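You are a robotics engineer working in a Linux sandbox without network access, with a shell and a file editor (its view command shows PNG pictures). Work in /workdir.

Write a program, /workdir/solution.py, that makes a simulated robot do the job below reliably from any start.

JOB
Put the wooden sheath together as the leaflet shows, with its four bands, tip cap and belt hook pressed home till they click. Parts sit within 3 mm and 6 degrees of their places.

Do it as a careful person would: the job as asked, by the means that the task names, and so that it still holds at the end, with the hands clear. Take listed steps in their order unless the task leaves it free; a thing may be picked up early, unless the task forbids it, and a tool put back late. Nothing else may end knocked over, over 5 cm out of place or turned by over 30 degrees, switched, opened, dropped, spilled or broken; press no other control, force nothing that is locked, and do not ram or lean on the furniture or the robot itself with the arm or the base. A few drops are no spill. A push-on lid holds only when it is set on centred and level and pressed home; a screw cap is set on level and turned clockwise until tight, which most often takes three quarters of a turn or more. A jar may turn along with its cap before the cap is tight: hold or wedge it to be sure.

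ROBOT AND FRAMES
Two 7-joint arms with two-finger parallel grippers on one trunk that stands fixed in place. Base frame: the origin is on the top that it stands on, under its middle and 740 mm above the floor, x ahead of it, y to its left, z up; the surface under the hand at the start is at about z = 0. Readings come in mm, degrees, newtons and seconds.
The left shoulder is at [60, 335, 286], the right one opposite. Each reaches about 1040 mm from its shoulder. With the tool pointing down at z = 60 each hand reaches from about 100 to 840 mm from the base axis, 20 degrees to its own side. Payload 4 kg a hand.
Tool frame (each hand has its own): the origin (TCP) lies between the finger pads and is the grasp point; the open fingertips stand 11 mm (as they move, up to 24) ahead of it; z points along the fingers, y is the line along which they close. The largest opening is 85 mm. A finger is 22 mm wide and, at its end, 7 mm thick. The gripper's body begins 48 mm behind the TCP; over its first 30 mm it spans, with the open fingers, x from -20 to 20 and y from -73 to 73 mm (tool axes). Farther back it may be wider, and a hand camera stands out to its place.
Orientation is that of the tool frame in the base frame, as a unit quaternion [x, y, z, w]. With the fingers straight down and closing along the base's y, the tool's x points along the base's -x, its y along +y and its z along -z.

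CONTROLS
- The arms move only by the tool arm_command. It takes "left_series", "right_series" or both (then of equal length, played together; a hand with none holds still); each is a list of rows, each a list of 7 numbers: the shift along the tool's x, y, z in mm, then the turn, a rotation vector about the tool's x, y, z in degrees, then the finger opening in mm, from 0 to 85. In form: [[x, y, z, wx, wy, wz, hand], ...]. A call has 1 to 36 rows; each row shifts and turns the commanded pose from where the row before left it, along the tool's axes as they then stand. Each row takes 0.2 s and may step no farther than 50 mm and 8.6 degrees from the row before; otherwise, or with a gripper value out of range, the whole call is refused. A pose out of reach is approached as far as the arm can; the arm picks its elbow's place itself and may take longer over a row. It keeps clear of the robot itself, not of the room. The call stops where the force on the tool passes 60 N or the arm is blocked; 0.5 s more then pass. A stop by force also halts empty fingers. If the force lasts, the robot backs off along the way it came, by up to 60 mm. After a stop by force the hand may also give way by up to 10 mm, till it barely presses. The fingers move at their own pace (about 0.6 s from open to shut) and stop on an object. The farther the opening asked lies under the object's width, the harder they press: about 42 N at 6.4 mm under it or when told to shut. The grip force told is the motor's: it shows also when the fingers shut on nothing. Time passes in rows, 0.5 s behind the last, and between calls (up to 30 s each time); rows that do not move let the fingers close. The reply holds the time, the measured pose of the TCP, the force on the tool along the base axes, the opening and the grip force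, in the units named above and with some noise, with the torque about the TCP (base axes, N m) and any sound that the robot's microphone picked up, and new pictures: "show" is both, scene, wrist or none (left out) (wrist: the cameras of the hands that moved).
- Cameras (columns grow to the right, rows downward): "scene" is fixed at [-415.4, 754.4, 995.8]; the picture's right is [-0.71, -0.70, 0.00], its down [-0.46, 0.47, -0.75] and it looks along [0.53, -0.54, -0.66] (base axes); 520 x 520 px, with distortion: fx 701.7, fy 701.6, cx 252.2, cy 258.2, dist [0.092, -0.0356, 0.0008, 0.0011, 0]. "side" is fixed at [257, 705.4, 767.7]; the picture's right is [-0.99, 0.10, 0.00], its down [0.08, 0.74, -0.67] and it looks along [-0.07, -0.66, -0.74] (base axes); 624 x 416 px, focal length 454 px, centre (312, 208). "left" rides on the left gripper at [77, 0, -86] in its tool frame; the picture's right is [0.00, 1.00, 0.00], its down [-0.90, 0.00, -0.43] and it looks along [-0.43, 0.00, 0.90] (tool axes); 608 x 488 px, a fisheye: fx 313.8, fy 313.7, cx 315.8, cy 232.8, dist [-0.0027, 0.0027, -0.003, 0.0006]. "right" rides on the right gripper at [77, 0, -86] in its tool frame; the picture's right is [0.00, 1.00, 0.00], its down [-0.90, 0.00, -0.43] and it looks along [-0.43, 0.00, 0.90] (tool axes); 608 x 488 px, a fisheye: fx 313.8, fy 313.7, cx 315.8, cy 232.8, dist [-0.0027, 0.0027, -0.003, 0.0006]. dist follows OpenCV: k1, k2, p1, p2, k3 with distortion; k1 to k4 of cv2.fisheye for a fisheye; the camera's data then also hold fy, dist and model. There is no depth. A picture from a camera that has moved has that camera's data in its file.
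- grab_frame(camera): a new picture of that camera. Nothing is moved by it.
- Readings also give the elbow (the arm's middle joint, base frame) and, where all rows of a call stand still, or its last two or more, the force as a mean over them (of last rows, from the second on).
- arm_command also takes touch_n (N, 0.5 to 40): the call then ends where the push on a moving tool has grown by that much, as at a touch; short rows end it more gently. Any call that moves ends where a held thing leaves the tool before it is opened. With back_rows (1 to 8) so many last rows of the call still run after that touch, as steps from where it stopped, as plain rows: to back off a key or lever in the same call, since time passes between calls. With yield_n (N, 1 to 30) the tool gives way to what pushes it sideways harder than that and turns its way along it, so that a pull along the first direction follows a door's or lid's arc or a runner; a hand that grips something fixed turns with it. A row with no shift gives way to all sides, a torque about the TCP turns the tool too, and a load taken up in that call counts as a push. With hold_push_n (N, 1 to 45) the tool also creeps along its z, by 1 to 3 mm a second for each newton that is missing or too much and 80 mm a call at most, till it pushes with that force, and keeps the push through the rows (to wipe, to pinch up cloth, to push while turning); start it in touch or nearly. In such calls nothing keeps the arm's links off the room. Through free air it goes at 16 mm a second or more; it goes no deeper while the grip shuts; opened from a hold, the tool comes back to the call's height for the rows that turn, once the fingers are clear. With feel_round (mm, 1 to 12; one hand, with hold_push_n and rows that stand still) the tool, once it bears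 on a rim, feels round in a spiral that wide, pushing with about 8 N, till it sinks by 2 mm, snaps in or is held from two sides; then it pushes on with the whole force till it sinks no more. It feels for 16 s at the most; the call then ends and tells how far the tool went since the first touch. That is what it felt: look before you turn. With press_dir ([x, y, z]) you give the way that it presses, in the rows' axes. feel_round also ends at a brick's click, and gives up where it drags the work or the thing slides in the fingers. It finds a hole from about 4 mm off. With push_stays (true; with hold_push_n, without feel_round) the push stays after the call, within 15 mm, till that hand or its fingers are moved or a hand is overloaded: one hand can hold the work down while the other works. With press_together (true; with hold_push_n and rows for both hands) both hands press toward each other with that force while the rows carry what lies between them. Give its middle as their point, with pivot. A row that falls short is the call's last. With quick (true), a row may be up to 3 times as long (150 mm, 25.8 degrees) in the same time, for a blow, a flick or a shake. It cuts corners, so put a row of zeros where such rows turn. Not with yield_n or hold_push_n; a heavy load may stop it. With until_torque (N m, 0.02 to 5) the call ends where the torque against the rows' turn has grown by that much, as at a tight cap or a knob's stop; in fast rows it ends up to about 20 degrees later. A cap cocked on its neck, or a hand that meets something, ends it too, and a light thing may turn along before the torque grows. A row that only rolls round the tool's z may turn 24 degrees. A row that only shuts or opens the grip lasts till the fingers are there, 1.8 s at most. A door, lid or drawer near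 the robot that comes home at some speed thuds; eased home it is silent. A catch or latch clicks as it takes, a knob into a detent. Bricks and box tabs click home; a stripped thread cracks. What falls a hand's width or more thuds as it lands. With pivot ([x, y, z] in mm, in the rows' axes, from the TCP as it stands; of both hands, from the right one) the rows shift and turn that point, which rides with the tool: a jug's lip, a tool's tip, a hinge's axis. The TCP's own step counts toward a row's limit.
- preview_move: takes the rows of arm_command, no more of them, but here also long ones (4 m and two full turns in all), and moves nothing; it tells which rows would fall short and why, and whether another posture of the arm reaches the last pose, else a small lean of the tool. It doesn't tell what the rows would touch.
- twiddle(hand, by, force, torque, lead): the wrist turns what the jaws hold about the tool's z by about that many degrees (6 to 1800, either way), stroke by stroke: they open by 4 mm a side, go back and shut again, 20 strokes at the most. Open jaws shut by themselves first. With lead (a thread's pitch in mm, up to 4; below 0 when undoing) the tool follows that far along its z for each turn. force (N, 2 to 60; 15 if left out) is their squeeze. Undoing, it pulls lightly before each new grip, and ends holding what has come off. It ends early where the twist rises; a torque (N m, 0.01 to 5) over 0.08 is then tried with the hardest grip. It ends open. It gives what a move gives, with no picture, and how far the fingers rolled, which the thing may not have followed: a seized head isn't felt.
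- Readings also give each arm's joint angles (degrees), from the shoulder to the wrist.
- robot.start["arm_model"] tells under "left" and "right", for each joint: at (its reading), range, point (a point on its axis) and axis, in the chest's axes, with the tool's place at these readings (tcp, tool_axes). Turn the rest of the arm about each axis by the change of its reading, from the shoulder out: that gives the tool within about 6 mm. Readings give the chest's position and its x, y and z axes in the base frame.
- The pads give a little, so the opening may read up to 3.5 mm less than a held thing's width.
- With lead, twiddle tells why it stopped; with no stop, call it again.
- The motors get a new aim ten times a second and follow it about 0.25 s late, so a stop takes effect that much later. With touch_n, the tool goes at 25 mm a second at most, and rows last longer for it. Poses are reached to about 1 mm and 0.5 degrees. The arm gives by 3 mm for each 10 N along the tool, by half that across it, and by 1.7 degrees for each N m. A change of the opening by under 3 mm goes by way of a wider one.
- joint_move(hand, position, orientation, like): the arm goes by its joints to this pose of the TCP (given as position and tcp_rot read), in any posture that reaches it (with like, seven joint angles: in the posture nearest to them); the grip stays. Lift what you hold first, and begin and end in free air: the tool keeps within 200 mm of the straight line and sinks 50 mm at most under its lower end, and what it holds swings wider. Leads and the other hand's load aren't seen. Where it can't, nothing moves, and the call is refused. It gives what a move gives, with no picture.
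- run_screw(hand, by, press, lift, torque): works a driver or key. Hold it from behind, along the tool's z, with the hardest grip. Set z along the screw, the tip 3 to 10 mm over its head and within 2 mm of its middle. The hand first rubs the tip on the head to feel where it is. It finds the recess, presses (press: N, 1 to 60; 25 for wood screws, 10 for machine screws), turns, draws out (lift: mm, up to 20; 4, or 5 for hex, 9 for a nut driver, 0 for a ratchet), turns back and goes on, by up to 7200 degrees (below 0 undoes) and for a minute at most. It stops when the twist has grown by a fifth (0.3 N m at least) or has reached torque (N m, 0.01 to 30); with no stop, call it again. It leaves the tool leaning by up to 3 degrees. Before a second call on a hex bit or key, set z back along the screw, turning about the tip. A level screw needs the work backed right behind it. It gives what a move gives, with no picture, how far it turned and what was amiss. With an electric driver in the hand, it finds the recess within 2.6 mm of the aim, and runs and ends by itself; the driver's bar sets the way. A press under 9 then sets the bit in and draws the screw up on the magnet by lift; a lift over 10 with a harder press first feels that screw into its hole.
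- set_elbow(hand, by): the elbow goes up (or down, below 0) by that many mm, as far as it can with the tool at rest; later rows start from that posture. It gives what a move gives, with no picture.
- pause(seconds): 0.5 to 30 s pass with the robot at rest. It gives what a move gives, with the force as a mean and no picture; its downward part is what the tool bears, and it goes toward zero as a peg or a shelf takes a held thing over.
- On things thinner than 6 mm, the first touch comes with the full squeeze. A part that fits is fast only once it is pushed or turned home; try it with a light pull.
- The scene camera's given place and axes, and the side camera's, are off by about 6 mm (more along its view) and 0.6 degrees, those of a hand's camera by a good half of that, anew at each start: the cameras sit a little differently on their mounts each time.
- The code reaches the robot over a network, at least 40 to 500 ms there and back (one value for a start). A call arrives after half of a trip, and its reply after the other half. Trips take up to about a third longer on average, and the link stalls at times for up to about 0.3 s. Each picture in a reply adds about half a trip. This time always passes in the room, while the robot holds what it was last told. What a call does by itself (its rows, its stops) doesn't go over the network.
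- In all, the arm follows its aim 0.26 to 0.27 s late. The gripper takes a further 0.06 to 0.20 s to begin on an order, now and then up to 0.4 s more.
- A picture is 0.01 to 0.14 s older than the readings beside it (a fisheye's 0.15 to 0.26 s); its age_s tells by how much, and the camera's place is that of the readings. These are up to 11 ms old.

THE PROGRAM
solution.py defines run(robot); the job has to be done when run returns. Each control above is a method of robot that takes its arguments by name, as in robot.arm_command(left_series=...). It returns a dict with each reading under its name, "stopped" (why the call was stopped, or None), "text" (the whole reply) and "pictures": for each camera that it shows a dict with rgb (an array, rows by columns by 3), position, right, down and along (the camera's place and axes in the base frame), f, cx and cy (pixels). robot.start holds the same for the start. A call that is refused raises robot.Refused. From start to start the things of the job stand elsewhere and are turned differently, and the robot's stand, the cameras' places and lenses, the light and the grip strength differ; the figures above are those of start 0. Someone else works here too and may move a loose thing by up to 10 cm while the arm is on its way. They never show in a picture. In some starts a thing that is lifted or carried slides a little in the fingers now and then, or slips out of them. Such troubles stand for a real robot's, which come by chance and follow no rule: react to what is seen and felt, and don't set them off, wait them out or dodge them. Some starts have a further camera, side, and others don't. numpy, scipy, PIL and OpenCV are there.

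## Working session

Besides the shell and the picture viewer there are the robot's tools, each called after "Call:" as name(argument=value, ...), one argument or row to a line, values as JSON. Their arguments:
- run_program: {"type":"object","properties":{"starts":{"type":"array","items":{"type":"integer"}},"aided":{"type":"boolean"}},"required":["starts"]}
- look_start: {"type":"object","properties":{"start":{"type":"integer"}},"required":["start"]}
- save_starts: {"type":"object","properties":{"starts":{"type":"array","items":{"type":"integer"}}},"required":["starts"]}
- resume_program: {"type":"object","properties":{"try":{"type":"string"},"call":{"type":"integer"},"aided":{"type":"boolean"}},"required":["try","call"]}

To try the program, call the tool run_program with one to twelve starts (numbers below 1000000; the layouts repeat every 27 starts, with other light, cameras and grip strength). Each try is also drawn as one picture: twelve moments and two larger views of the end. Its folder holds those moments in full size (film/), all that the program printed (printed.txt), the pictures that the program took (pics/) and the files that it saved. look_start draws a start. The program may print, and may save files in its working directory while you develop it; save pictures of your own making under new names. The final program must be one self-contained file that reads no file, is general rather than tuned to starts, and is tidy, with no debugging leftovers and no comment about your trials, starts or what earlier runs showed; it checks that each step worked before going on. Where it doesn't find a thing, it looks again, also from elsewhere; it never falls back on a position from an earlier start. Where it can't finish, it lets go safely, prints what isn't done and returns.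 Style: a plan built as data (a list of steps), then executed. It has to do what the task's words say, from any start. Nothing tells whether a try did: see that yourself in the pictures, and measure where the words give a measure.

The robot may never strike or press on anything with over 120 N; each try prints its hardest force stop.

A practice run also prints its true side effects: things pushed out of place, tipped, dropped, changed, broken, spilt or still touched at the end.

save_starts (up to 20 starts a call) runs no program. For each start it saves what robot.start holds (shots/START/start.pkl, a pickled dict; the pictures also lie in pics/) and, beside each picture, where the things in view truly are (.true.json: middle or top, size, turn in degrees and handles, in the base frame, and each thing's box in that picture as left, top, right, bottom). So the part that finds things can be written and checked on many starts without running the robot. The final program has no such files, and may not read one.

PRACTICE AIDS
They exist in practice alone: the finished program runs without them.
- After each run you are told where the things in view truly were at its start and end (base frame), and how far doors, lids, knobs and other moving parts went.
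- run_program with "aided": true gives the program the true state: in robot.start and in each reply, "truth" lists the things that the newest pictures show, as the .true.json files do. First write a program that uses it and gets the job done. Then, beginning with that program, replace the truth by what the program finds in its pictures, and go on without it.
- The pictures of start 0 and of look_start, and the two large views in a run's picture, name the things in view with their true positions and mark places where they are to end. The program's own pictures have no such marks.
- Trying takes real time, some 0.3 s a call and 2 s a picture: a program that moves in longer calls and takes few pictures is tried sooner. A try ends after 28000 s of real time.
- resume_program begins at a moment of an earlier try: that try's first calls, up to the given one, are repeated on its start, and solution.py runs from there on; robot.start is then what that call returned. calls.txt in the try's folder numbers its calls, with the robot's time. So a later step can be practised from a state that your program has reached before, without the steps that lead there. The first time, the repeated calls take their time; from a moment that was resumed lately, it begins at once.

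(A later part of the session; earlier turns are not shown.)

```bash
cd /workdir; ls src; wc -l src/*; cat src/6*.py
```

```text
00_head.py
10_geometry.py
20_shapes.py
30_views.py
40_finding.py
50_arms.py
55_holds.py
60_bench.py
65_survey.py
70_handling.py
75_joining.py
80_banding.py
90_plan.py
    23 src/00_head.py
   111 src/10_geometry.py
   177 src/20_shapes.py
   193 src/30_views.py
   183 src/40_finding.py
   338 src/50_arms.py
    88 src/55_holds.py
   138 src/60_bench.py
   267 src/65_survey.py
   320 src/70_handling.py
   162 src/75_joining.py
   319 src/80_banding.py
   155 src/90_plan.py
  2474 total
# ---------------------------------------------------------------- the bench: what is where, and getting there

CAMERA_AT = np.array([77.0, 0.0, -86.0])                # in the tool's frame
GAZE = np.array([-np.sin(0.27), 0.0, np.cos(0.27)])     # the middle of what the fingers leave free
YAWS = np.arange(-180, 180, 15.0)
HOVER = 45.0                                            # how far over a grasp the hand waits and looks


class Bench:
    """The robot at its table, and what it knows of the things there."""

    def __init__(self, robot):
        self.rig = Rig(robot)
        self.hands = self.rig.hands
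        self.active = self.hands[0]
        self.body, self.front, self.hook = Thing(BACK), Thing(FRONT), Thing(HOOK)
        self.pegs = [Thing(PEG) for _ in HOLES]
        self.brass = [Thing(shape) for shape in (*BANDS, CAP)]
        self.leaflet, self.plate = Thing(LEAFLET), Thing(PLATE)
        self.things = [self.body, self.front, self.hook, *self.pegs, *self.brass, self.plate]
        self.wall, self.parks, self.parked_arms = None, {}, {}
        self.setbacks = []          # hands and tool poses that led to trouble, each with what it costs to try again
        self.cornered = set()       # hands that found no way out of where they are
        self.blocked = None         # a thing that the fingers could not get at
        self.doubted = []           # things that are looked for anew, though they are likely to be where they were
        self.hunches = []           # scores and things for what was studied but not recognised
        self.glances = itertools.cycle((0, 20, -20))        # so that a second look at the pegs is not the same as the first
        self.surveyed = self.stand_chosen = self.squared = self.inspected = False

    def known(self, without=None):
        """The things whose place is known, less one thing or hand and all that moves with it."""
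        gone = [without or self] + [thing for thing in self.things if thing.lost]
        return [thing for thing in self.things if not any(map(thing.moves_with, gone))]

    def loose(self):
        return [thing for thing in self.known() if not thing.carrier and thing is not self.plate]

    def hears_fast(self, part, clicks):
        """Whether a part has clicked: since there were so many clicks, or before that with no other part to account for it."""
        others = sum(other.clicked for other in self.things if other is not part)
        return self.rig.clicks > clicks or self.rig.clicks - self.rig.pops > others

    def room(self, without=None, graze=0.0, bare=False):
        """What the hands have to keep clear of, if bare only what stays; the plate is fixed, so they may be let graze it by some mm."""
        things = [thing for thing in self.known(without) if thing is self.plate or not bare]
        solids = [solid - graze * UP * (thing is self.plate) for thing in things for solid in thing.solids()]
        return Room(solids + [placed(self.leaflet.pose, solid) for solid in LEAFLET_SOLIDS], self.wall)

    def note_leaflet(self, pose):
        """The leaflet stands before the wall, which runs along the table; the hands wait clear of both."""
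        self.leaflet.pose = pose
        normal = turn(z=90 * round(heading(pose) / 90))[:3, 1]
        self.wall = normal, max((placed(pose, LEAFLET_SOLIDS[0]) @ normal).max(), 410.0)
        room = self.room()
        for hand in self.hands:
            wrists = [(490, 420, 0), (450, 540, 0), (470, 150, -60), (460, 110, -60), (440, 60, -60)]
            tools = np.array([shift(x, y * hand.side, 655) @ pointing(180, lean) @ shift(z=WRIST_TO_TCP) for x, y, lean in wrists])
            free = room.in_reach(hand.side, tools) & (room.hand_gaps(tools, WIDE_OPEN, WIDE_OPEN)[2] > 0)
            self.parks[hand] = tools[free.argmax()]
            self.parked_arms[hand] = Arm(hand.side, self.parks[hand], WIDE_OPEN)

    def free_spot(self, hand):
        """A spot of the table that is in a hand's easy reach and far from the wall."""
        normal = self.wall[0]
        return np.array([330.0, -30 * hand.side, 0]) if abs(normal[0]) > 0.5 else np.array([420.0, -100 * normal[1], 0])

    def travel(self, hand, goal):
        """Bring a hand to a tool pose through free air; tells whether there was a way."""
        room, opening = self.room(hand), hand.width if hand.load else max(hand.width, hand.opening)
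        load = [placed(inverse(hand.tool) @ thing.pose, thing.shape.skin) for thing in self.known() if thing.moves_with(hand)]
        ways = free_ways(room, hand.other.as_obstacle(), hand.side, hand.tool, goal, opening, np.vstack(load) if load else None)
        for way in itertools.islice(ways, 0, 18, 3):
            if hand.can_follow(way):
                return hand.follow(way, room)
        return False

    def park(self, hand):
        if norm(hand.tool[:3, 3] - self.parks[hand][:3, 3]) < 20 or self.travel(hand, self.parks[hand]):
            return
        if not (self.travel(hand.other, self.parks[hand.other]) and self.travel(hand, self.parks[hand])):
            self.cornered.add(hand)
            raise Trouble(f"the {hand.name} hand found no way to its waiting place")

    def go(self, hand, goal):
        """Travel with the other hand out of the way, unless it is at work too."""
        if not hand.other.load:
            self.park(hand.other)
        self.active = hand
        return self.travel(hand, goal)

    def hover(self, hand, tool):
        """Bring a hand over a tool pose; where there is no way, that pose is avoided from then on, and less so the load's grasp."""
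        if not self.go(hand, shift(z=HOVER) @ tool):
            self.setbacks.append((hand, tool, 30))
            if hand.load:
                self.setbacks.append((hand, hand.grasp.tool, 2))
            raise NoWay(f"the {hand.name} hand found no free way")

    def unwind(self):
        """Bring an arm that is wound up or cornered back to its usual posture, high over a free spot."""
        for hand in [hand for hand in self.hands if self.wall and (hand.is_wound() or hand in self.cornered)]:
            tools = [shift(*self.free_spot(hand)[:2], 220) @ pointing(yaw, 0) for yaw in YAWS[::4]]
            tools.sort(key=lambda tool: abs(posture(hand.side, tool)[2]))
            self.cornered.discard(hand)
            if not any(self.go(hand, tool) for tool in tools[:5]):
                hand.rise(max(220 - hand.tool[2, 3], 0))
            hand.swing_to(tools[0])

    def other_arm(self, hand):
        return hand.other.as_obstacle() if hand.other.load else self.parked_arms[hand.other]

    def look(self, target, distance, lean=-15.0, yaw=None, hands=None, headroom=40.0):
        """Take a picture of a point from about this distance, lean and yaw; None if no hand gets there."""
        room, options = self.room(), []
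        stances = np.array(list(itertools.product(YAWS, (-45, -30, -15, 0, 15, 30))), float)
        tools = np.array([shift(*target) @ pointing(*stance) for stance in stances]) @ shift(*-(CAMERA_AT + distance * GAZE))
        sight = link_line(placed(tools, CAMERA_AT[None])[:, 0], target + (0, 0, 45), 20)
        for hand in hands or [hand for hand in self.hands if not hand.load]:
            cost = np.abs(stances[:, 1] - lean) / 15 + strain(hand.side, tools) + 1.2 * (hand is not self.active)
            if yaw is None:
                cost += np.abs(wrap(stances[:, 0] - to_stance(hand.tool)[3])) / 150
            else:
                cost += np.abs(wrap(2 * (stances[:, 0] - yaw[0])) / 2 if yaw[1] else wrap(stances[:, 0] - yaw[0])) / 20
            good = np.flatnonzero(room.in_reach(hand.side, tools) & (room.gap(sight) > 0))
            options += [(cost[i], hand.side, i) for i in good]
        failures = 0
        for _, side, i in sorted(options):
            hand = self.hands[side < 0]
            _, fingers, body = room.hand_gaps(tools[i], WIDE_OPEN, WIDE_OPEN)
            if min(fingers, body) < 20 or tools[i, 2, 3] < headroom + 20 or self.other_arm(hand).gap(side, tools[i], WIDE_OPEN) < 35:
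                continue
            hand.opening = WIDE_OPEN
            if self.go(hand, tools[i]):
                return hand.picture()
            failures += 1
            if failures > 4:
                break
        return None
# ---------------------------------------------------------------- looking the table over

SURE = 0.53         # the least score at which a thing counts as recognised
# How a half that has fallen may lie: its height, roll and pitch.
PERCHES = [(11, 0, 0), (20, 0, 0), (10, 21, 0), (10, -21, 0), (5, 12, 0), (5, -12, 0), (15, 0, 5), (15, 0, -5), (30, 0, 9), (30, 0, -9)]


def find_room(bench):
    """Find the leaflet, and with it the wall, before any wide move; if need be the hands rise and look round."""
    hands = {hand.name: hand for hand in bench.hands}
    views = [View(picture, hands.get(name)) for name, picture in bench.rig.robot.start["pictures"].items()]
    rolls = {hand: min(-50, 50, key=lambda roll: abs(posture(hand.side, hand.tool @ turn(z=roll))[2])) for hand in bench.hands}
    for _ in range(5):
        pose = find_leaflet(views)
        if pose is not None:
            return bench.note_leaflet(pose)
        for hand in bench.hands:
            hand.rise(max(330 - hand.tool[2, 3], 0))
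            hand.move(hand.tool @ turn(z=rolls[hand]), still=1)
            views.append(hand.picture())
    raise Trouble("the leaflet is not in sight")


def sweep(bench, spots, distance=380.0, lean=-15.0):
    views = [bench.look(np.array([x, y, 0.0]), distance, lean) for x, y in spots]
    return [view for view in views if view]


def table_spots(bench):
    """Points to look at so that the whole table is seen, in a zigzag along the wall."""
    normal = bench.wall[0]
    if abs(normal[0]) > 0.5:
        return np.array([(x, y) for k, y in enumerate((400, 130, -130, -400)) for x in (380, 130)[::(-1) ** k]])
    return np.array([(x, normal[1] * y) for k, x in enumerate((130, 380, 630, 880)) for y in (60, -190)[::(-1) ** k]])


def calibrate_camera(bench, hand):
    """Look at one spot of the table from six sides to learn how the camera sits; at another if that shows too little grain."""
    middle = bench.free_spot(hand)
    for spot in (middle, middle + (-70, 120 * hand.side, 0)):
        toward = np.degrees(np.arctan2(*(shoulder_of(hand.side) - spot)[1::-1]))
        stances = [(-110, -15, 230, (0, 70)), (-60, 15, 190, (-60, 0)), (0, -15, 190, (0, -90)),
                   (0, -15, 190, (0, 90)), (60, 15, 230, (60, 0)), (110, -15, 190, (0, -70))]
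        views = [bench.look(spot + placed(turn(z=toward), (*aside, 0)), distance, lean, (toward + yaw, False), [hand])
                 for yaw, lean, distance, aside in stances]
        if calibrate(hand, [view for view in views if view], spot) >= 35:
            return


def missing(things):
    return [thing for thing in things if thing.lost]


def lies_flat(half):
    return not half.lost and half.middle[2] < half.shape.middle[2] + 2.5


def perched_pose(shape, guess, views):
    """The score and pose at which a half best fits near a guess, if it may lie on something or lean against it."""
    middle, rated = placed(guess, BACK.middle), []
    for flip, aside, (z, roll, pitch) in itertools.product((0, 180), (0, -16, 16), PERCHES):
        frame = shift(*middle[:2], z) @ turn(z=heading(guess) + flip)
        pose = frame @ shift(y=aside) @ turn(roll, pitch) @ shift(-shape.middle[0])
        pose, support = fit(shape, pose, views, (30, 30, 1, 1, 0.3, 15), (14, 10, 7, 5, 3, 2), axes=frame)
        rated.append((support + 0.3 * np.mean([pits_seen(view, shape, pose) for view in views]), pose))
    return max(rated, key=lambda entry: entry[0])


def find_perched(bench, halves, guess, view):
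    """Look from both sides whether one of some halves has fallen onto something near a guess; tells whether so."""
    sides = (bench.look(placed(guess, BACK.middle), 240, 15, (heading(guess) + side, False)) for side in (90, -90))
    views = [view, *filter(None, sides)]
    for half in halves[::-1]:
        score, pose = perched_pose(half.shape, guess, views)
        if score > 0.55 and pits_seen(view, half.shape, pose) > 0.4 * (half is bench.front):
            if not lies_flat(Thing(half.shape, pose)):
                half.pose = pose
            return not half.lost
    return False


def find_halves(bench, views):
    """Find the missing halves; a close look tells the back, with its peg holes, from the front, with its slot."""
    halves, wrong = [thing for thing in (bench.body, bench.front) if thing in bench.things], []
    height = 13 if bench.body.shape is BACK else 22
    for _ in range(3):
        guess = find_half(views, [bench.leaflet, *bench.known(), *wrong], height) if missing(halves) else None
        view = guess is not None and bench.look(placed(guess, BACK.middle), 240, yaw=(heading(guess) + 90, True))
        if not view:
            return
        rated = []
        for half in halves:
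            riders = [Thing(thing.shape, guess @ thing.seat) for thing in bench.things if thing.carrier is half]
            pose, support = fit(half.shape, shift(z=rest_height(bench, half)) @ guess, [view], reaches=(12, 8, 5, 3, 2), others=riders)
            rated.append((support + 0.3 * pits_seen(view, half.shape, pose), support, half, pose))
        _, support, half, pose = max(rated, key=lambda entry: entry[0])
        fallen = [each for each in missing(halves) if bench.surveyed and support < (0.78 if each is bench.front else 0.65)]
        if fallen and find_perched(bench, fallen, guess, view):
            continue
        if support > 0.6:
            half.pose = pose
        else:
            wrong.append(Thing(BACK, guess))


def rest_height(bench, thing):
    """How far the bands on a thing keep it off the table."""
    return 1.8 * any(band.carrier is thing for band in bench.brass)


def study(bench, views, spot, shapes, floor):
    """Each shape's score and pose from a close look at a spot, and from a slanting one where that leaves doubt."""
    view = bench.look(spot, 175) or bench.look(spot, 260)
    if not view:
        return None
    results = [recognise([view, *views], shape, spot, floor, bench.known()) for shape in shapes]
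    (score, pose), shape = max(zip(results, shapes), key=lambda entry: entry[0][0])
    middle = placed(pose, shape.middle)
    if not has_footing(bench, middle[None], floor)[0]:
        return None
    plain = shape is PEG or (shape is not HOOK and score > SURE + 0.05 and abs(pose[2, 2]) > 0.95)
    if not plain and score > SURE - 0.2 and (side := bench.look(middle, 175, 30, (heading(pose) + 90, True))):
        results = [recognise([side, view], shape, middle, floor, bench.known(), hint) for shape, (_, hint) in zip(shapes, results)]
    return results


def is_apart(thing, others):
    return all(norm(thing.middle - other.middle) > (5 if thing.shape is PEG else 14) for other in others)


def visit(bench, views, spots, shapes, floor, count):
    """Study spots till so many showed one of the shapes; for each of those, every shape's score and pose."""
    found, seen, spots = [], [], [spot for spot in spots if bench.wall[1] - spot @ bench.wall[0] > 20][:count + 6]
    while spots and len(found) < count:
        spot = spots.pop(np.argmin([norm(spot - bench.active.tool[:3, 3]) for spot in spots[:count - len(found)]]))
        if any(norm(placed(thing.pose, thing.shape.skin) - spot).min() < 12 - 7 * (thing.shape is PEG) for thing in seen):
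            continue
        if results := study(bench, views, spot, shapes, floor):
            (score, pose), shape = max(zip(results, shapes), key=lambda entry: entry[0][0])
            thing = Thing(shape, pose)
            if score < SURE and not floor:
                bench.hunches += [(score, Thing(shape, pose)) for (score, pose), shape in zip(results, shapes)]
            elif score > SURE + 0.08 * bool(floor) and is_apart(thing, seen):
                found.append(results)
                seen.append(thing)
    return found


def has_footing(bench, points, floor):
    """Whether small things at these points would lie on something so high; what stands on the back has to be clear of its holes."""
    if floor != BACK_HEIGHT:
        feet = points[:, None] * (1, 1, 0) + np.c_[circle(1.5, 4), np.full(4, floor)]
        return np.abs(bench.room().gap(feet, wide=False)) < 5
    x, y, z = placed(inverse(bench.body.pose), points).T
    on_back = (x > -10) & (x < 338) & (y > -half_width(x) - 3) & (y < np.maximum(half_width(x), 42 - 0.5 * x) + 3)
    return on_back & ((z < BACK_HEIGHT + 5) | (norm(np.c_[x, y][:, None] - HOLES).min(1) > 4.5))


def way_round(bench, thing, pose):
    """Of the poses that look the same, the one most like the thing's last; at first, the parts point the way the halves do."""
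    models = [thing] if thing.seat is not None else [other for other in (bench.leaflet, bench.body, bench.front) if not other.lost]
    return max((pose @ look for look in thing.shape.looks), key=lambda trial: sum((trial * model.pose)[:3, :3].sum() for model in models))


def find_kind(bench, views, things, z, radius, floor=0.0):
    """Find those of some like-coloured things that are missing."""
    things = missing(things)
    if not things:
        return
    shapes, colour = list(dict.fromkeys(thing.shape for thing in things)), things[0].shape.colour
    masks = [thing for thing in bench.known() if thing.shape.colour == colour or (shapes == [PEG] and not (floor and thing is bench.body))]
    masks += [Thing(PEG, bench.body.pose @ shift(*hole, 4)) for hole in HOLES if floor == BACK_HEIGHT]
    spots = find_spots(views, colour, floor + z, radius, [bench.leaflet, *masks])
    if floor and spots:
        spots = list(np.array(spots)[has_footing(bench, np.array(spots) * (1, 1, 0), floor)])
    found = visit(bench, views, spots, shapes, floor, len(things))
    if not found:
        return
    results = [[result[shapes.index(thing.shape)] for result in found] for thing in things]
    scores = [[score + 0.3 * (thing.seat is not None and norm(thing.middle - placed(pose, thing.shape.middle)) < 5) for score, pose in row]
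              for thing, row in zip(things, results)]
    for i, j in zip(*linear_sum_assignment(scores, maximize=True)):
        if results[i][j][0] > SURE - 0.08:
            things[i].pose = way_round(bench, things[i], results[i][j][1])


def take_stock(bench, views, floors=(0.0,)):
    """Find whichever of the missing things these views show; the brass parts and the hook may lie at any of some heights."""
    find_halves(bench, views)
    if bench.plate.lost and (pose := find_plate(views, [bench.leaflet, *bench.known()])) is not None:
        bench.plate.pose = pose
    for floor in floors:
        find_kind(bench, views, bench.brass, 14, 15, floor)
        find_kind(bench, views, [bench.hook], 15, 10, floor)
    pegs = [peg for peg in bench.pegs if peg in bench.things]
    if bench.body.shape is BACK and not bench.body.lost:
        find_kind(bench, views, pegs, 8, 3.5, BACK_HEIGHT)
    find_kind(bench, views, pegs, 7, 3.5)


def survey(bench):
    """Look at everything; a thing that is not made out this time is taken to be where it was, if nothing else is there."""
    views = sweep(bench, table_spots(bench))
    for hand in sorted(bench.hands, key=lambda hand: hand is not bench.active):
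        calibrate_camera(bench, hand)
    pose, support = fit(LEAFLET, bench.leaflet.pose, views, reaches=(8, 5, 3))
    if support > 0.3:
        bench.note_leaflet(pose)
    take_stock(bench, views)
    for thing in missing(bench.doubted):
        thing.lost = any(norm(other.middle - thing.middle) < 12 for other in bench.known())
    bench.surveyed = True


def start_afresh(bench):
    """Trust no place any more, and look the table over again."""
    bench.doubted = [thing for thing in bench.known() if not thing.carrier]
    for thing in bench.doubted:
        thing.lost = True
    bench.surveyed = bench.stand_chosen = False


def follow_hunch(bench, thing):
    """Take the likeliest of what was not recognised for a missing thing; if that is a poor match, it will be made to lie anew."""
    hunches = [(score, other.pose) for score, other in bench.hunches if other.shape is thing.shape and is_apart(other, bench.known())]
    score, pose = max(hunches, key=lambda entry: entry[0], default=(0, None))
    if score < 0.3:
        raise Trouble(f"the {thing.shape.name} is nowhere to be seen")
    thing.pose = way_round(bench, thing, pose)
    thing.misses += 1 if score > 0.44 else 3


def locate(bench, *things):
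    """Make sure of knowing where things are: look where a missing one last was, then all over, at last slantwise and on top of things."""
    for thing in things:
        bench.hunches = []
        if thing.lost and thing.seat is not None:
            take_stock(bench, sweep(bench, thing.middle[:2] + [(45, 45), (-45, -45)], 330, 0))
        if thing.lost:
            take_stock(bench, sweep(bench, table_spots(bench)))
        if thing.lost:
            take_stock(bench, sweep(bench, table_spots(bench) + (70, -90), lean=15), (0.0, 16.0, 25.0, 31.0))
        if thing.lost:
            follow_hunch(bench, thing)


def look_at_body(bench, lean=-15.0, askew=0.0):
    """A picture of the whole back or sheath from its side."""
    body = bench.body
    locate(bench, body)
    view = bench.look(body.middle, 220, lean, (heading(body.pose) + 90 + askew, True))
    if not view:
        raise Trouble(f"no hand got a view of the {body.shape.name}")
    confirm(bench, body, view)
    return view


def confirm(bench, thing, view, lengthwise=True):
    """Refine where a thing lies from a close view, which has to be the clearer the more it differs; else the thing counts as lost."""
    others = [other for other in bench.known() if other is not thing]
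    freedom = FLAT if lengthwise else (0.03, *FLAT[1:])
    pose, support = fit(thing.shape, thing.pose, [view], freedom, others=others, axes=turn(z=heading(thing.pose)))
    moved = norm(placed(pose, thing.shape.middle) - thing.middle)
    if support < np.interp(moved, (2, 7), (0.25 if thing.shape is PEG else 0.35, 0.6)):
        thing.lose()
        raise Trouble(f"the {thing.shape.name} is not where it was")
    thing.pose = pose
```

```bash
cd /workdir; cat src/90_plan.py; cat src/70_handling.py
```

```text
# ---------------------------------------------------------------- the plan

MOST_TRIES = 14     # of one step


@dataclass
class Step:
    name: str
    done: callable
    action: callable
    tries: int = 0


def inspect(bench):
    look_over(bench)
    bench.inspected = all(part.home for part in (*bench.brass, bench.hook))


def make_plan(bench):
    """The leaflet's steps in their order, each with the test that tells whether it is done."""
    def pegs_in():
        return sum(peg.carrier is bench.body for peg in bench.pegs)

    def back_may_stay():
        laden = any(peg.middle[2] > BACK_HEIGHT for peg in bench.pegs if peg in bench.loose())
        return laden or bench.stand_chosen or bench.body.shape is SHEATH

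    plan = [Step("find the leaflet", lambda: bench.wall is not None, find_room),
            Step("look the table over", lambda: bench.surveyed, survey)]
    plan += [Step("have the front at hand", lambda: bench.front not in bench.things or lies_flat(bench.front), level_front),
             Step("have the back at hand", lambda: lies_flat(bench.body), level_body),
             Step("lay the back where both hands get at it", back_may_stay, choose_stand)]
    plan += [Step(f"put peg {count} in", lambda count=count: pegs_in() >= count, set_peg) for count in (1, 2, 3, 4)]
    plan += [Step("lay the front on the pegs", lambda: bench.body.shape is SHEATH, set_front)]
    for part in bench.brass:
        name = part.shape.name
        plan += [Step(f"slide {name} on", lambda part=part: part.carrier is bench.body, functools.partial(thread, part=part))]
        plan += [Step(f"square the halves with {name}", lambda: bench.squared, square_halves)] * (part is bench.brass[0])
        plan += [Step(f"press {name} home", lambda part=part: part.home, functools.partial(press, part=part))]
    return plan + [Step("put the belt hook in", lambda: bench.hook.carrier is bench.body, set_hook),
                   Step("press the belt hook home", lambda: bench.hook.home, press_hook),
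                   Step("check the finished sheath", lambda: bench.inspected, inspect)]


def note_drops(bench):
    """Account for what has slipped out of the fingers."""
    for hand in bench.hands:
        if hand.load:
            hand.grip(0.0)
        if hand.load and not hand.has_load():
            thing, hand.load = hand.load, None
            if on_sheath(bench, thing):
                thing.ride(bench.body)
            elif thing is bench.body and on_sheath(bench, hand.other.load):
                thing.ride(hand.other)
            else:
                thing.lose()


def set_aside(bench, hand):
    """Put the held thing back where it was taken from if that is clear, else on a clear spot, or failing that down where it is."""
    thing = hand.load
    try:
        if bench.room(thing).gap(placed(hand.grasp.pose, thing.shape.skin), wide=False) > -3:
            put_down(bench, hand.grasp)
        else:
            stow(bench, hand)
    except Trouble:
        hand.rise(-max(placed(thing.pose, thing.shape.points)[:, 2].min(), 0), 5, touch_n=4)
        let_go(hand, min(hand.width + 14, WIDE_OPEN))
        thing.lose()
        hand.rise(HOVER, 12)


def free_hands(bench):
    """After trouble: leave on the table whatever the hands hold, and draw them clear."""
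    note_drops(bench)
    for hand in bench.hands:
        if not hand.load:
            hand.grip(hand.opening or min(hand.width + 14, WIDE_OPEN))
            hand.rise(max(70 - hand.tool[2, 3], 0), 12)
        elif on_sheath(bench, hand.load, -25) and not on_sheath(bench, hand.load):
            hand.move(shift(*35 * bench.body.pose[:3, 0]) @ hand.tool, 5, touch_n=10)
    if any(on_sheath(bench, hand.load) for hand in bench.hands):
        lay_down(bench)
    for hand in sorted(bench.hands, key=lambda hand: hand.load is not bench.body):
        if hand.load:
            set_aside(bench, hand)


def note_parting(bench):
    """A sheath that has gone astray before any band was on it may have come apart, so it is put together anew."""
    body = bench.body
    if body.lost and body.shape is SHEATH and not any(part.carrier is body for part in bench.brass):
        body.shape = BACK
        bench.front.lose()
        bench.things += [bench.front, *bench.pegs]


def heed_pops(bench, pops):
    """A pop means that some part has come loose, so the parts are pressed again till a click has made up for it."""
    clicked = [part for part in (*bench.brass, bench.hook) if part.clicked]
    all_fast = bench.rig.clicks - bench.rig.pops == len(clicked)
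    for part in clicked:
        part.home = all_fast or (part.home and bench.rig.pops == pops)
    bench.inspected &= bench.rig.pops == pops


def attempt(bench, name, action):
    """Tells whether an action went through without trouble."""
    try:
        action(bench)
    except Exception as trouble:
        print(f"{name}: {trouble}")
        return False
    return True


def recover(bench, failures):
    """Get ready to try a step again, after so many failures in a row."""
    if failures > 1:
        bench.setbacks += [(hand, hand.grasp.tool, 1) for hand in bench.hands if hand.load]
    if not attempt(bench, "free the hands", free_hands):
        attempt(bench, "free the hands", free_hands)
    if bench.blocked and not attempt(bench, "make room", make_room):
        attempt(bench, "free the hands", free_hands)
    bench.blocked = None
    note_parting(bench)
    if failures % 3 == 0:
        start_afresh(bench)


def withdraw(bench):
    """Leave nothing in the fingers, and both hands well above the work."""
    if any(hand.load for hand in bench.hands):
        free_hands(bench)
    for hand in bench.hands:
        hand.rise(max(150 - hand.tool[2, 3], 0))


def run(robot):
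    """Always do the first step that is not done, so that whatever has come undone is made good before going on."""
    bench, failures = Bench(robot), 0
    plan = make_plan(bench)
    while (step := next((step for step in plan if not step.done()), None)) and step.tries < MOST_TRIES:
        step.tries, clicks, pops = step.tries + 1, bench.rig.clicks, bench.rig.pops
        attempt(bench, "unwind the arms", Bench.unwind)
        failures = 0 if attempt(bench, step.name, step.action) else failures + 1
        if failures:
            recover(bench, failures)
        if (bench.rig.clicks, bench.rig.pops) != (clicks, pops):
            heed_pops(bench, pops)
    attempt(bench, "draw the hands clear", withdraw)
    left = [step.name for step in plan if not step.done()]
    print("Not done: " + ", ".join(left) if left else "The sheath is put together.")
# ---------------------------------------------------------------- taking things up and putting them down

EASY_REACH = np.array([400.0, 0.0, 0.0])


@dataclass(eq=False)
class Grasp:
    """A hand with one of a thing's holds, where the thing has a certain pose."""
    hand: Hand
    hold: Hold
    pose: np.ndarray
    opening: float = WIDE_OPEN
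    cost: float = 0.0

    @property
    def tool(self):
        return self.pose @ self.hold.pose


def grasp_costs(bench, room, hand, tools, width):
    """What it costs to have a hand at each tool pose, round something so wide, and how far to open it there."""
    costs, openings = np.full(len(tools), np.inf), np.full(len(tools), width + 16)
    able = np.flatnonzero((tools[:, 2, 2] < -0.48) & (np.abs(tools[:, 2, 1]) < 0.6))
    able = able[room.in_reach(hand.side, tools[able]) & room.in_reach(hand.side, shift(z=HOVER) @ tools[able])]
    effort = strain(hand.side, tools[able]) + 0.3 * (hand is not bench.active)
    marks = circle(60, 3) @ np.eye(2, 3)
    for other, tool, price in bench.setbacks:
        effort += price * (other is hand) * (norm(placed(tools[able], marks) - placed(tool, marks)).max(-1) < 25)
    for slack, price, if_close in ((16, 0.0, 3.0), (8, 1.0, 1.5)) if len(able) else ():
        narrow, wide, body = room.hand_gaps(tools[able], width + slack, width)
        cost = np.where((narrow > 0.2) & (body > 2), effort + price + if_close * (wide < 0) + ramp(body, 20, 0), np.inf)
        better = cost < costs[able]
        costs[able[better]], openings[able[better]] = cost[better], width + slack
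    return costs, openings


def grasp_table(bench, room, shape, poses, pairs=None):
    """The easiest grasp for each hand and hold (the rows) at each of some poses (the columns), with the other arm parked."""
    turned, table = np.array(poses)[:, None] @ np.array(shape.twins), []
    for hand, hold in pairs or itertools.product(bench.hands, HOLDS[shape]):
        tools = (turned @ hold.pose).reshape(-1, 4, 4)
        costs, openings = grasp_costs(bench, room, hand, tools, hold.width)
        across = np.isfinite(costs) & (hand.side * wrist_of(tools)[:, 1] < 0)
        if across.any():
            gaps = bench.parked_arms[hand.other].gap(hand.side, shift(z=HOVER) @ tools[across], hold.width + 16)
            costs[across] += np.where(gaps > 10, 2 * ramp(gaps, 50, 10), np.inf)
        costs, openings = costs.reshape(turned.shape[:2]), openings.reshape(turned.shape[:2])
        table.append([Grasp(hand, hold, turned[i, j], openings[i, j], costs[i, j] + hold.cost / 2) for i, j in enumerate(costs.argmin(1))])
    return table


def costs_of(grasps):
    return np.vectorize(lambda grasp: grasp.cost, otypes=[float])(grasps)


def ends_at(bench, thing, goals):
    """For each hand and hold, the easiest grasp with which a thing can be left at one of some poses."""
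    ends = [min(row, key=lambda grasp: grasp.cost) for row in grasp_table(bench, bench.room(thing), thing.shape, goals)]
    return [replace(end, cost=np.inf) if end.hold.rough else end for end in ends]


def ways_to_lie(shape):
    """A shape's steady rests, with each of its sides up that can be."""
    rests = []
    for rest in (rest @ shift(*shape.middle) @ look @ shift(*-shape.middle) for rest in shape.rests[:3] for look in shape.looks):
        if not any(np.allclose((rest @ twin)[2], other[2]) for twin in shape.twins for other in rests):
            rests.append(rest)
    return rests


def stations(room, shape, rests=None):
    """Poses on clear parts of the table's middle at which a thing may be put down for a while."""
    grid, poses = table_grid((420, 0), 240, 30).reshape(-1, 3), []
    clear = cv2.distanceTransform((room.heights[0] == 0).astype(np.uint8), cv2.DIST_L2, 3)[tuple((grid[:, :2] - room.CORNER).astype(int).T)]
    worth = np.minimum(clear, 70) - 0.08 * norm(grid - (380, 0, 0)) - 1000 * (room.wall_gap(grid) < 150)
    for _ in range(5):
        spot = grid[worth.argmax()]
        worth -= 500 * (norm(grid - spot) < 110)
        poses += [shift(*spot) @ turn(z=yaw) @ rest for rest in rests or ways_to_lie(shape) for yaw in YAWS[::2]]
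    poses = np.array(poses)
    return poses[room.gap(placed(poses, shape.skin)) > -0.5]


def plan_move(bench, thing, ends):
    """The grasps to take a thing with and to leave it with, at one of its ends or at a station on the way; None if there are none."""
    room = bench.room(thing)
    for graze in (0, 2):
        takes = [row[0] for row in grasp_table(bench, bench.room(thing, graze), thing.shape, [thing.pose])]
        if np.isfinite(costs_of(takes).min()):
            break
    else:
        return None
    puts, values = list(ends), costs_of(ends)
    if (costs_of(takes) + values).min() > 7 and len(poses := stations(room, thing.shape)):
        table = grasp_table(bench, room, thing.shape, poses)
        costs = costs_of(table)
        for _ in range(4):
            by_way_of = costs + (costs + values[:, None]).min(0) + 3
            for row in np.flatnonzero(by_way_of.min(1) < values):
                values[row], puts[row] = by_way_of[row].min(), table[row][by_way_of[row].argmin()]
    totals = costs_of(takes) + values
    return None if np.isinf(totals.min()) else (takes[totals.argmin()], puts[totals.argmin()])


def close_on(bench, hand, thing, hold):
    """Come down on a thing from over it and grip it."""
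    tool = thing.pose @ hold.pose
    if hand.move(shift(z=16) @ tool, 10, touch_n=5) or hand.settle(shift(z=15) @ tool, 1.0) or hand.move(shift(z=1.5) @ tool, 5, touch_n=5):
        bench.setbacks.append((hand, tool, 5))
        raise Trouble(f"the fingers met something on their way to the {thing.shape.name}")
    hand.settle(tool, 0.7)
    hand.grip(0.0)
    if abs(hand.width - hold.width + 0.5) > 2.5:
        if not mix_up(bench, thing, hand.width - hold.width) and not thing.carrier:
            thing.lose()
        raise Trouble(f"the fingers hold {hand.width:.0f} mm of the {thing.shape.name}, not {hold.width:.0f}")


def mix_up(bench, thing, excess):
    """A band that is a size or two off in the fingers is another of the bands; tells whether the two were swapped."""
    size = BANDS.index(thing.shape) - round(excess / 5) if thing.shape in BANDS else -1
    if not 0 <= size < len(BANDS) or thing.carrier or (other := bench.brass[size]).carrier or other is thing:
        return False
    thing.seat, thing.lost, other.seat, other.lost = other.seat, other.lost, thing.seat, thing.lost
    return True


def take(bench, thing, grasp):
    """Look at a thing from close over it and grip it; the fingers centre it."""
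    hand, thing.pose = grasp.hand, grasp.pose
    hand.opening = grasp.opening
    bench.hover(hand, grasp.tool)
    thing.misses += 1
    confirm(bench, thing, hand.picture(), lengthwise=thing.shape is not SHEATH)
    moved = norm(thing.middle - placed(grasp.pose, thing.shape.middle))
    if moved > 10:
        raise Trouble(f"the {thing.shape.name} has shifted")
    if moved > 2:
        hand.move(shift(z=HOVER) @ thing.pose @ grasp.hold.pose)
    close_on(bench, hand, thing, grasp.hold)
    thing.ride(hand)
    thing.seat = from_six(to_six(thing.seat @ grasp.hold.pose) * (1, 0, 1, 0, 1, 0)) @ inverse(grasp.hold.pose)
    hand.load, hand.gripped, hand.grasp, thing.misses = thing, hand.width, grasp, 0


def lift(hand, by):
    if hand.rise(min(by, 6.0), 3) or hand.rise(by - 6, 12, still=1) or not hand.has_load():
        raise Trouble(f"the {hand.load.shape.name} did not come up")


def look_in_hand(bench, hand, views):
    """Find how a thing sits in the fingers.

    A far slide is hard to measure: the front's is believed only where it fits clearly better, and the cap is rather taken anew.
    """
    thing = hand.load
    others = [other for other in bench.known() if other.carrier and other is not thing]
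    pose, support = fit(thing.shape, thing.pose, views, (0.5, 0.03, 0.1, 0.03, 1.0, 0.1), others=others, axes=hand.tool)
    if thing.shape is FRONT:
        slid = fit(thing.shape, thing.pose, views, (3, 0.2, 3, 0.2, 4, 0.2), (8, 5, 3, 2, 2), others, hand.tool)
        pose, support = slid if slid[1] > support + 0.08 else (pose, support)
    least = {PEG: 0, CAP: 0.33}.get(thing.shape, 0.25)
    if not hand.has_load() or support < least or (thing.shape is CAP and norm(placed(pose, CAP.middle) - thing.middle) > 1.8):
        raise Trouble(f"the {thing.shape.name} does not sit in the fingers as it should")
    if support > 0.3:
        thing.pose = pose


def let_go(hand, opening, carrier=None):
    """Open the fingers by degrees, so that the thing gets no jolt."""
    steps = hand.width + np.array([-3.1, 0, 3.1])
    hand.grip(*steps[steps > 3.1], max(opening, hand.width + 6.2))
    thing, hand.load = hand.load, None
    thing.ride(carrier)


def put_down(bench, grasp):
    """Lower the held thing to the table till it touches, let go and rise."""
    hand, thing, pose = grasp.hand, grasp.hand.load, grasp.pose.copy()
    if thing is bench.body:
        pose[2, 3] = rest_height(bench, thing)
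    tool = pose @ inverse(thing.seat)
    bench.hover(hand, tool)
    if not hand.move(shift(z=4) @ tool, 10, touch_n=4):
        hand.settle(shift(z=3.5) @ tool, 1.0)
        hand.move(shift(z=-1 if thing is bench.body else -0.3) @ tool, 0.7, touch_n=6 if thing.shape.colour == "wood" else 2)
    if not hand.has_load() or hand.tool[2, 3] > tool[2, 3] + 8:
        bench.setbacks += [(each, tool, 5) for each in bench.hands]
        raise Trouble(f"the {thing.shape.name} did not get down to the table")
    let_go(hand, grasp.opening)
    thing.pose = pose
    hand.rise(HOVER, 12)


def fetch(bench, thing, ends):
    """Get a thing into a hand, held as one of its ends needs, which is given; on the way it may be put down and taken anew."""
    for _ in range(12):
        if (thing.misses > 2 and thing is not bench.body) or not (move := plan_move(bench, thing, ends)):
            break
        first, last = move
        try:
            take(bench, thing, first)
        except NoWay:
            continue
        lift(first.hand, HOVER)
        if last in ends:
            return last
        put_down(bench, last)
    bench.blocked = thing
    raise Trouble(f"no way was found to move the {thing.shape.name}")


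def carry(bench, thing, goals):
    put_down(bench, fetch(bench, thing, ends_at(bench, thing, goals)))


def stow(bench, hand, rests=None):
    """Put the held thing down on a clear part of the table."""
    room, shape = bench.room(hand.load), hand.load.shape
    grasps = grasp_table(bench, room, shape, stations(room, shape, rests), [(hand, hand.grasp.hold)])[0]
    put_down(bench, min(grasps, key=lambda grasp: grasp.cost))


def gap_to(thing, points):
    return norm(placed(thing.pose, thing.shape.skin)[:, None] - points).min()


def rest_of(thing):
    """A thing's pose if it lay as it does now, but on the table at the origin."""
    return shift(*-thing.middle[:2], -placed(thing.pose, thing.shape.points)[:, 2].min()) @ thing.pose


def move_away(bench, thing, points, distance):
    """Carry a thing to the nearest free place that is this far from some points; tells whether there was a way."""
    room, steps, skin = bench.room(thing), table_grid((0, 0), 180, 15).reshape(-1, 3), thinned(thing.shape.skin, 8)
    spot, rest = thing.middle[:2], rest_of(thing)
    poses = np.array([shift(*step[:2] + spot) @ turn(z=yaw) @ rest for step in steps for yaw in (0, -20, 20)])
    skins = placed(poses, skin)
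    free = (room.gap(skins) > -0.5) & (room.wall_gap(skins).min(1) > 100) & (cKDTree(points).query(skins)[0].min(1) > distance)
    effort = norm(skins - placed(thing.pose, skin)).max(1) + 0.6 * norm(skins.mean(1) - EASY_REACH)
    goals = poses[free][np.argsort(effort[free])[:12]]
    if not len(goals) or not plan_move(bench, thing, ends_at(bench, thing, goals)):
        return False
    carry(bench, thing, goals)
    return True


def clear_round(bench, thing):
    """Move the nearest thing that can be moved away from another; tells whether there was one."""
    spot = thing.middle[None]
    near = [other for other in bench.loose() if other is not thing and gap_to(other, spot) < (70 if thing.misses <= 2 else 30)]
    for other in sorted(near, key=lambda other: gap_to(other, spot)):
        place = placed(other.pose, other.shape.skin)
        if move_away(bench, other, spot, max(gap_to(other, spot) + 25, 50)):
            if other.shape is SHEATH:       # which may have to go back there to be worked on
                move_away(bench, thing, place, 80)
            return True
    return False


def snatch(bench, thing):
    """Grip a small thing askew, as an arm best can, and put it down in easy reach; tells whether there was a way."""
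    points, holds = placed(thing.pose, thing.shape.points), []
    yaws = YAWS[:1] if thing.shape is PEG and abs(thing.pose[2, 2]) > 0.9 else YAWS
    for yaw, lean, depth in itertools.product(yaws, (0, 30, -30, -45, -52, -60), (6, 2)):
        width = np.ptp(points @ turn(z=yaw)[:3, 1])
        tool = shift(*thing.middle[:2]) @ turn(z=yaw) @ centred(lean * depth / 60, max(thing.middle[2] - depth, 0.6), 0, lean, width)
        holds.append(Hold(inverse(thing.pose) @ tool, width, width / 5 + 6 - depth))
    grasps = grasp_table(bench, bench.room(thing), thing.shape, [thing.pose], itertools.product(bench.hands, holds))
    grasp = min((row[0] for row in grasps), key=lambda grasp: grasp.cost)
    if np.isinf(grasp.cost):
        return False
    hand, thing.pose = grasp.hand, grasp.pose
    hand.opening, rest = grasp.opening, rest_of(thing)
    bench.hover(hand, grasp.tool)
    hand.move(grasp.tool, 5, touch_n=5)
    hand.grip(0.0)
    thing.ride(hand)
    hand.load, hand.gripped, hand.grasp = thing, HOLDS[PEG][0].width, grasp      # whatever is as wide as a peg counts as held
    lift(hand, HOVER)
    stow(bench, hand, [rest])
    thing.lose()
    return True


def nudge(bench, thing):
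    """Push a thing a little way toward free room with the shut fingers, so that it comes to lie anew; tells whether there was a way."""
    points, options = placed(thing.pose, thing.shape.skin), []
    rooms, low, high = [bench.room()] + [bench.room(thing)] * 3, points[:, 2].min(), points[:, 2].max()
    pushers = np.array([centred(0, max(0.6 * high + 0.4 * low - 2, 1.5), yaw, lean, 0) for yaw in YAWS[::2] for lean in (0, -30, 30, -55)])
    for way, hand in itertools.product(circle(1) @ np.eye(2, 3), bench.hands):
        far = norm(thing.middle + 35 * way - EASY_REACH)
        if rooms[1].gap(points + 35 * way, wide=False) > -1 and far < max(norm(thing.middle - EASY_REACH) + 5, 450):
            starts = shift(*thing.middle * (1, 1, 0) - (((thing.middle - points) @ way).max() + 20) * way) @ pushers
            costs = np.max([grasp_costs(bench, room, hand, shift(*15 * k * way) @ starts, 0)[0] for k, room in enumerate(rooms)], 0)
            costs += 2 * (1 + starts[:, 2, 2]) + far / 20 + (rooms[1].gap(points + 50 * way) < -1)
            options.append((costs.min(), hand, starts[costs.argmin()], way))
    cost, hand, start, way = min(options, key=lambda option: option[0], default=(np.inf,) * 4)
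    if np.isinf(cost):
        return False
    hand.opening = 0.0
    bench.hover(hand, start)
    if not hand.move(start, 8, touch_n=4):
        hand.move(shift(*45 * way) @ start, 5, touch_n=8)
    hand.rise(HOVER, 12)
    thing.lose()
    return True


def make_room(bench):
    """Help the fingers get at a thing; each time, another remedy is tried first."""
    thing = bench.blocked
    remedies = [clear_round] + [snatch] * (thing.shape.colour != "wood") + [nudge] * (thing is not bench.body)
    try:
        for _ in remedies:
            thing.remedies += 1
            if remedies[(thing.remedies - 1) % len(remedies)](bench, thing):
                return
    finally:
        thing.misses = 0
```

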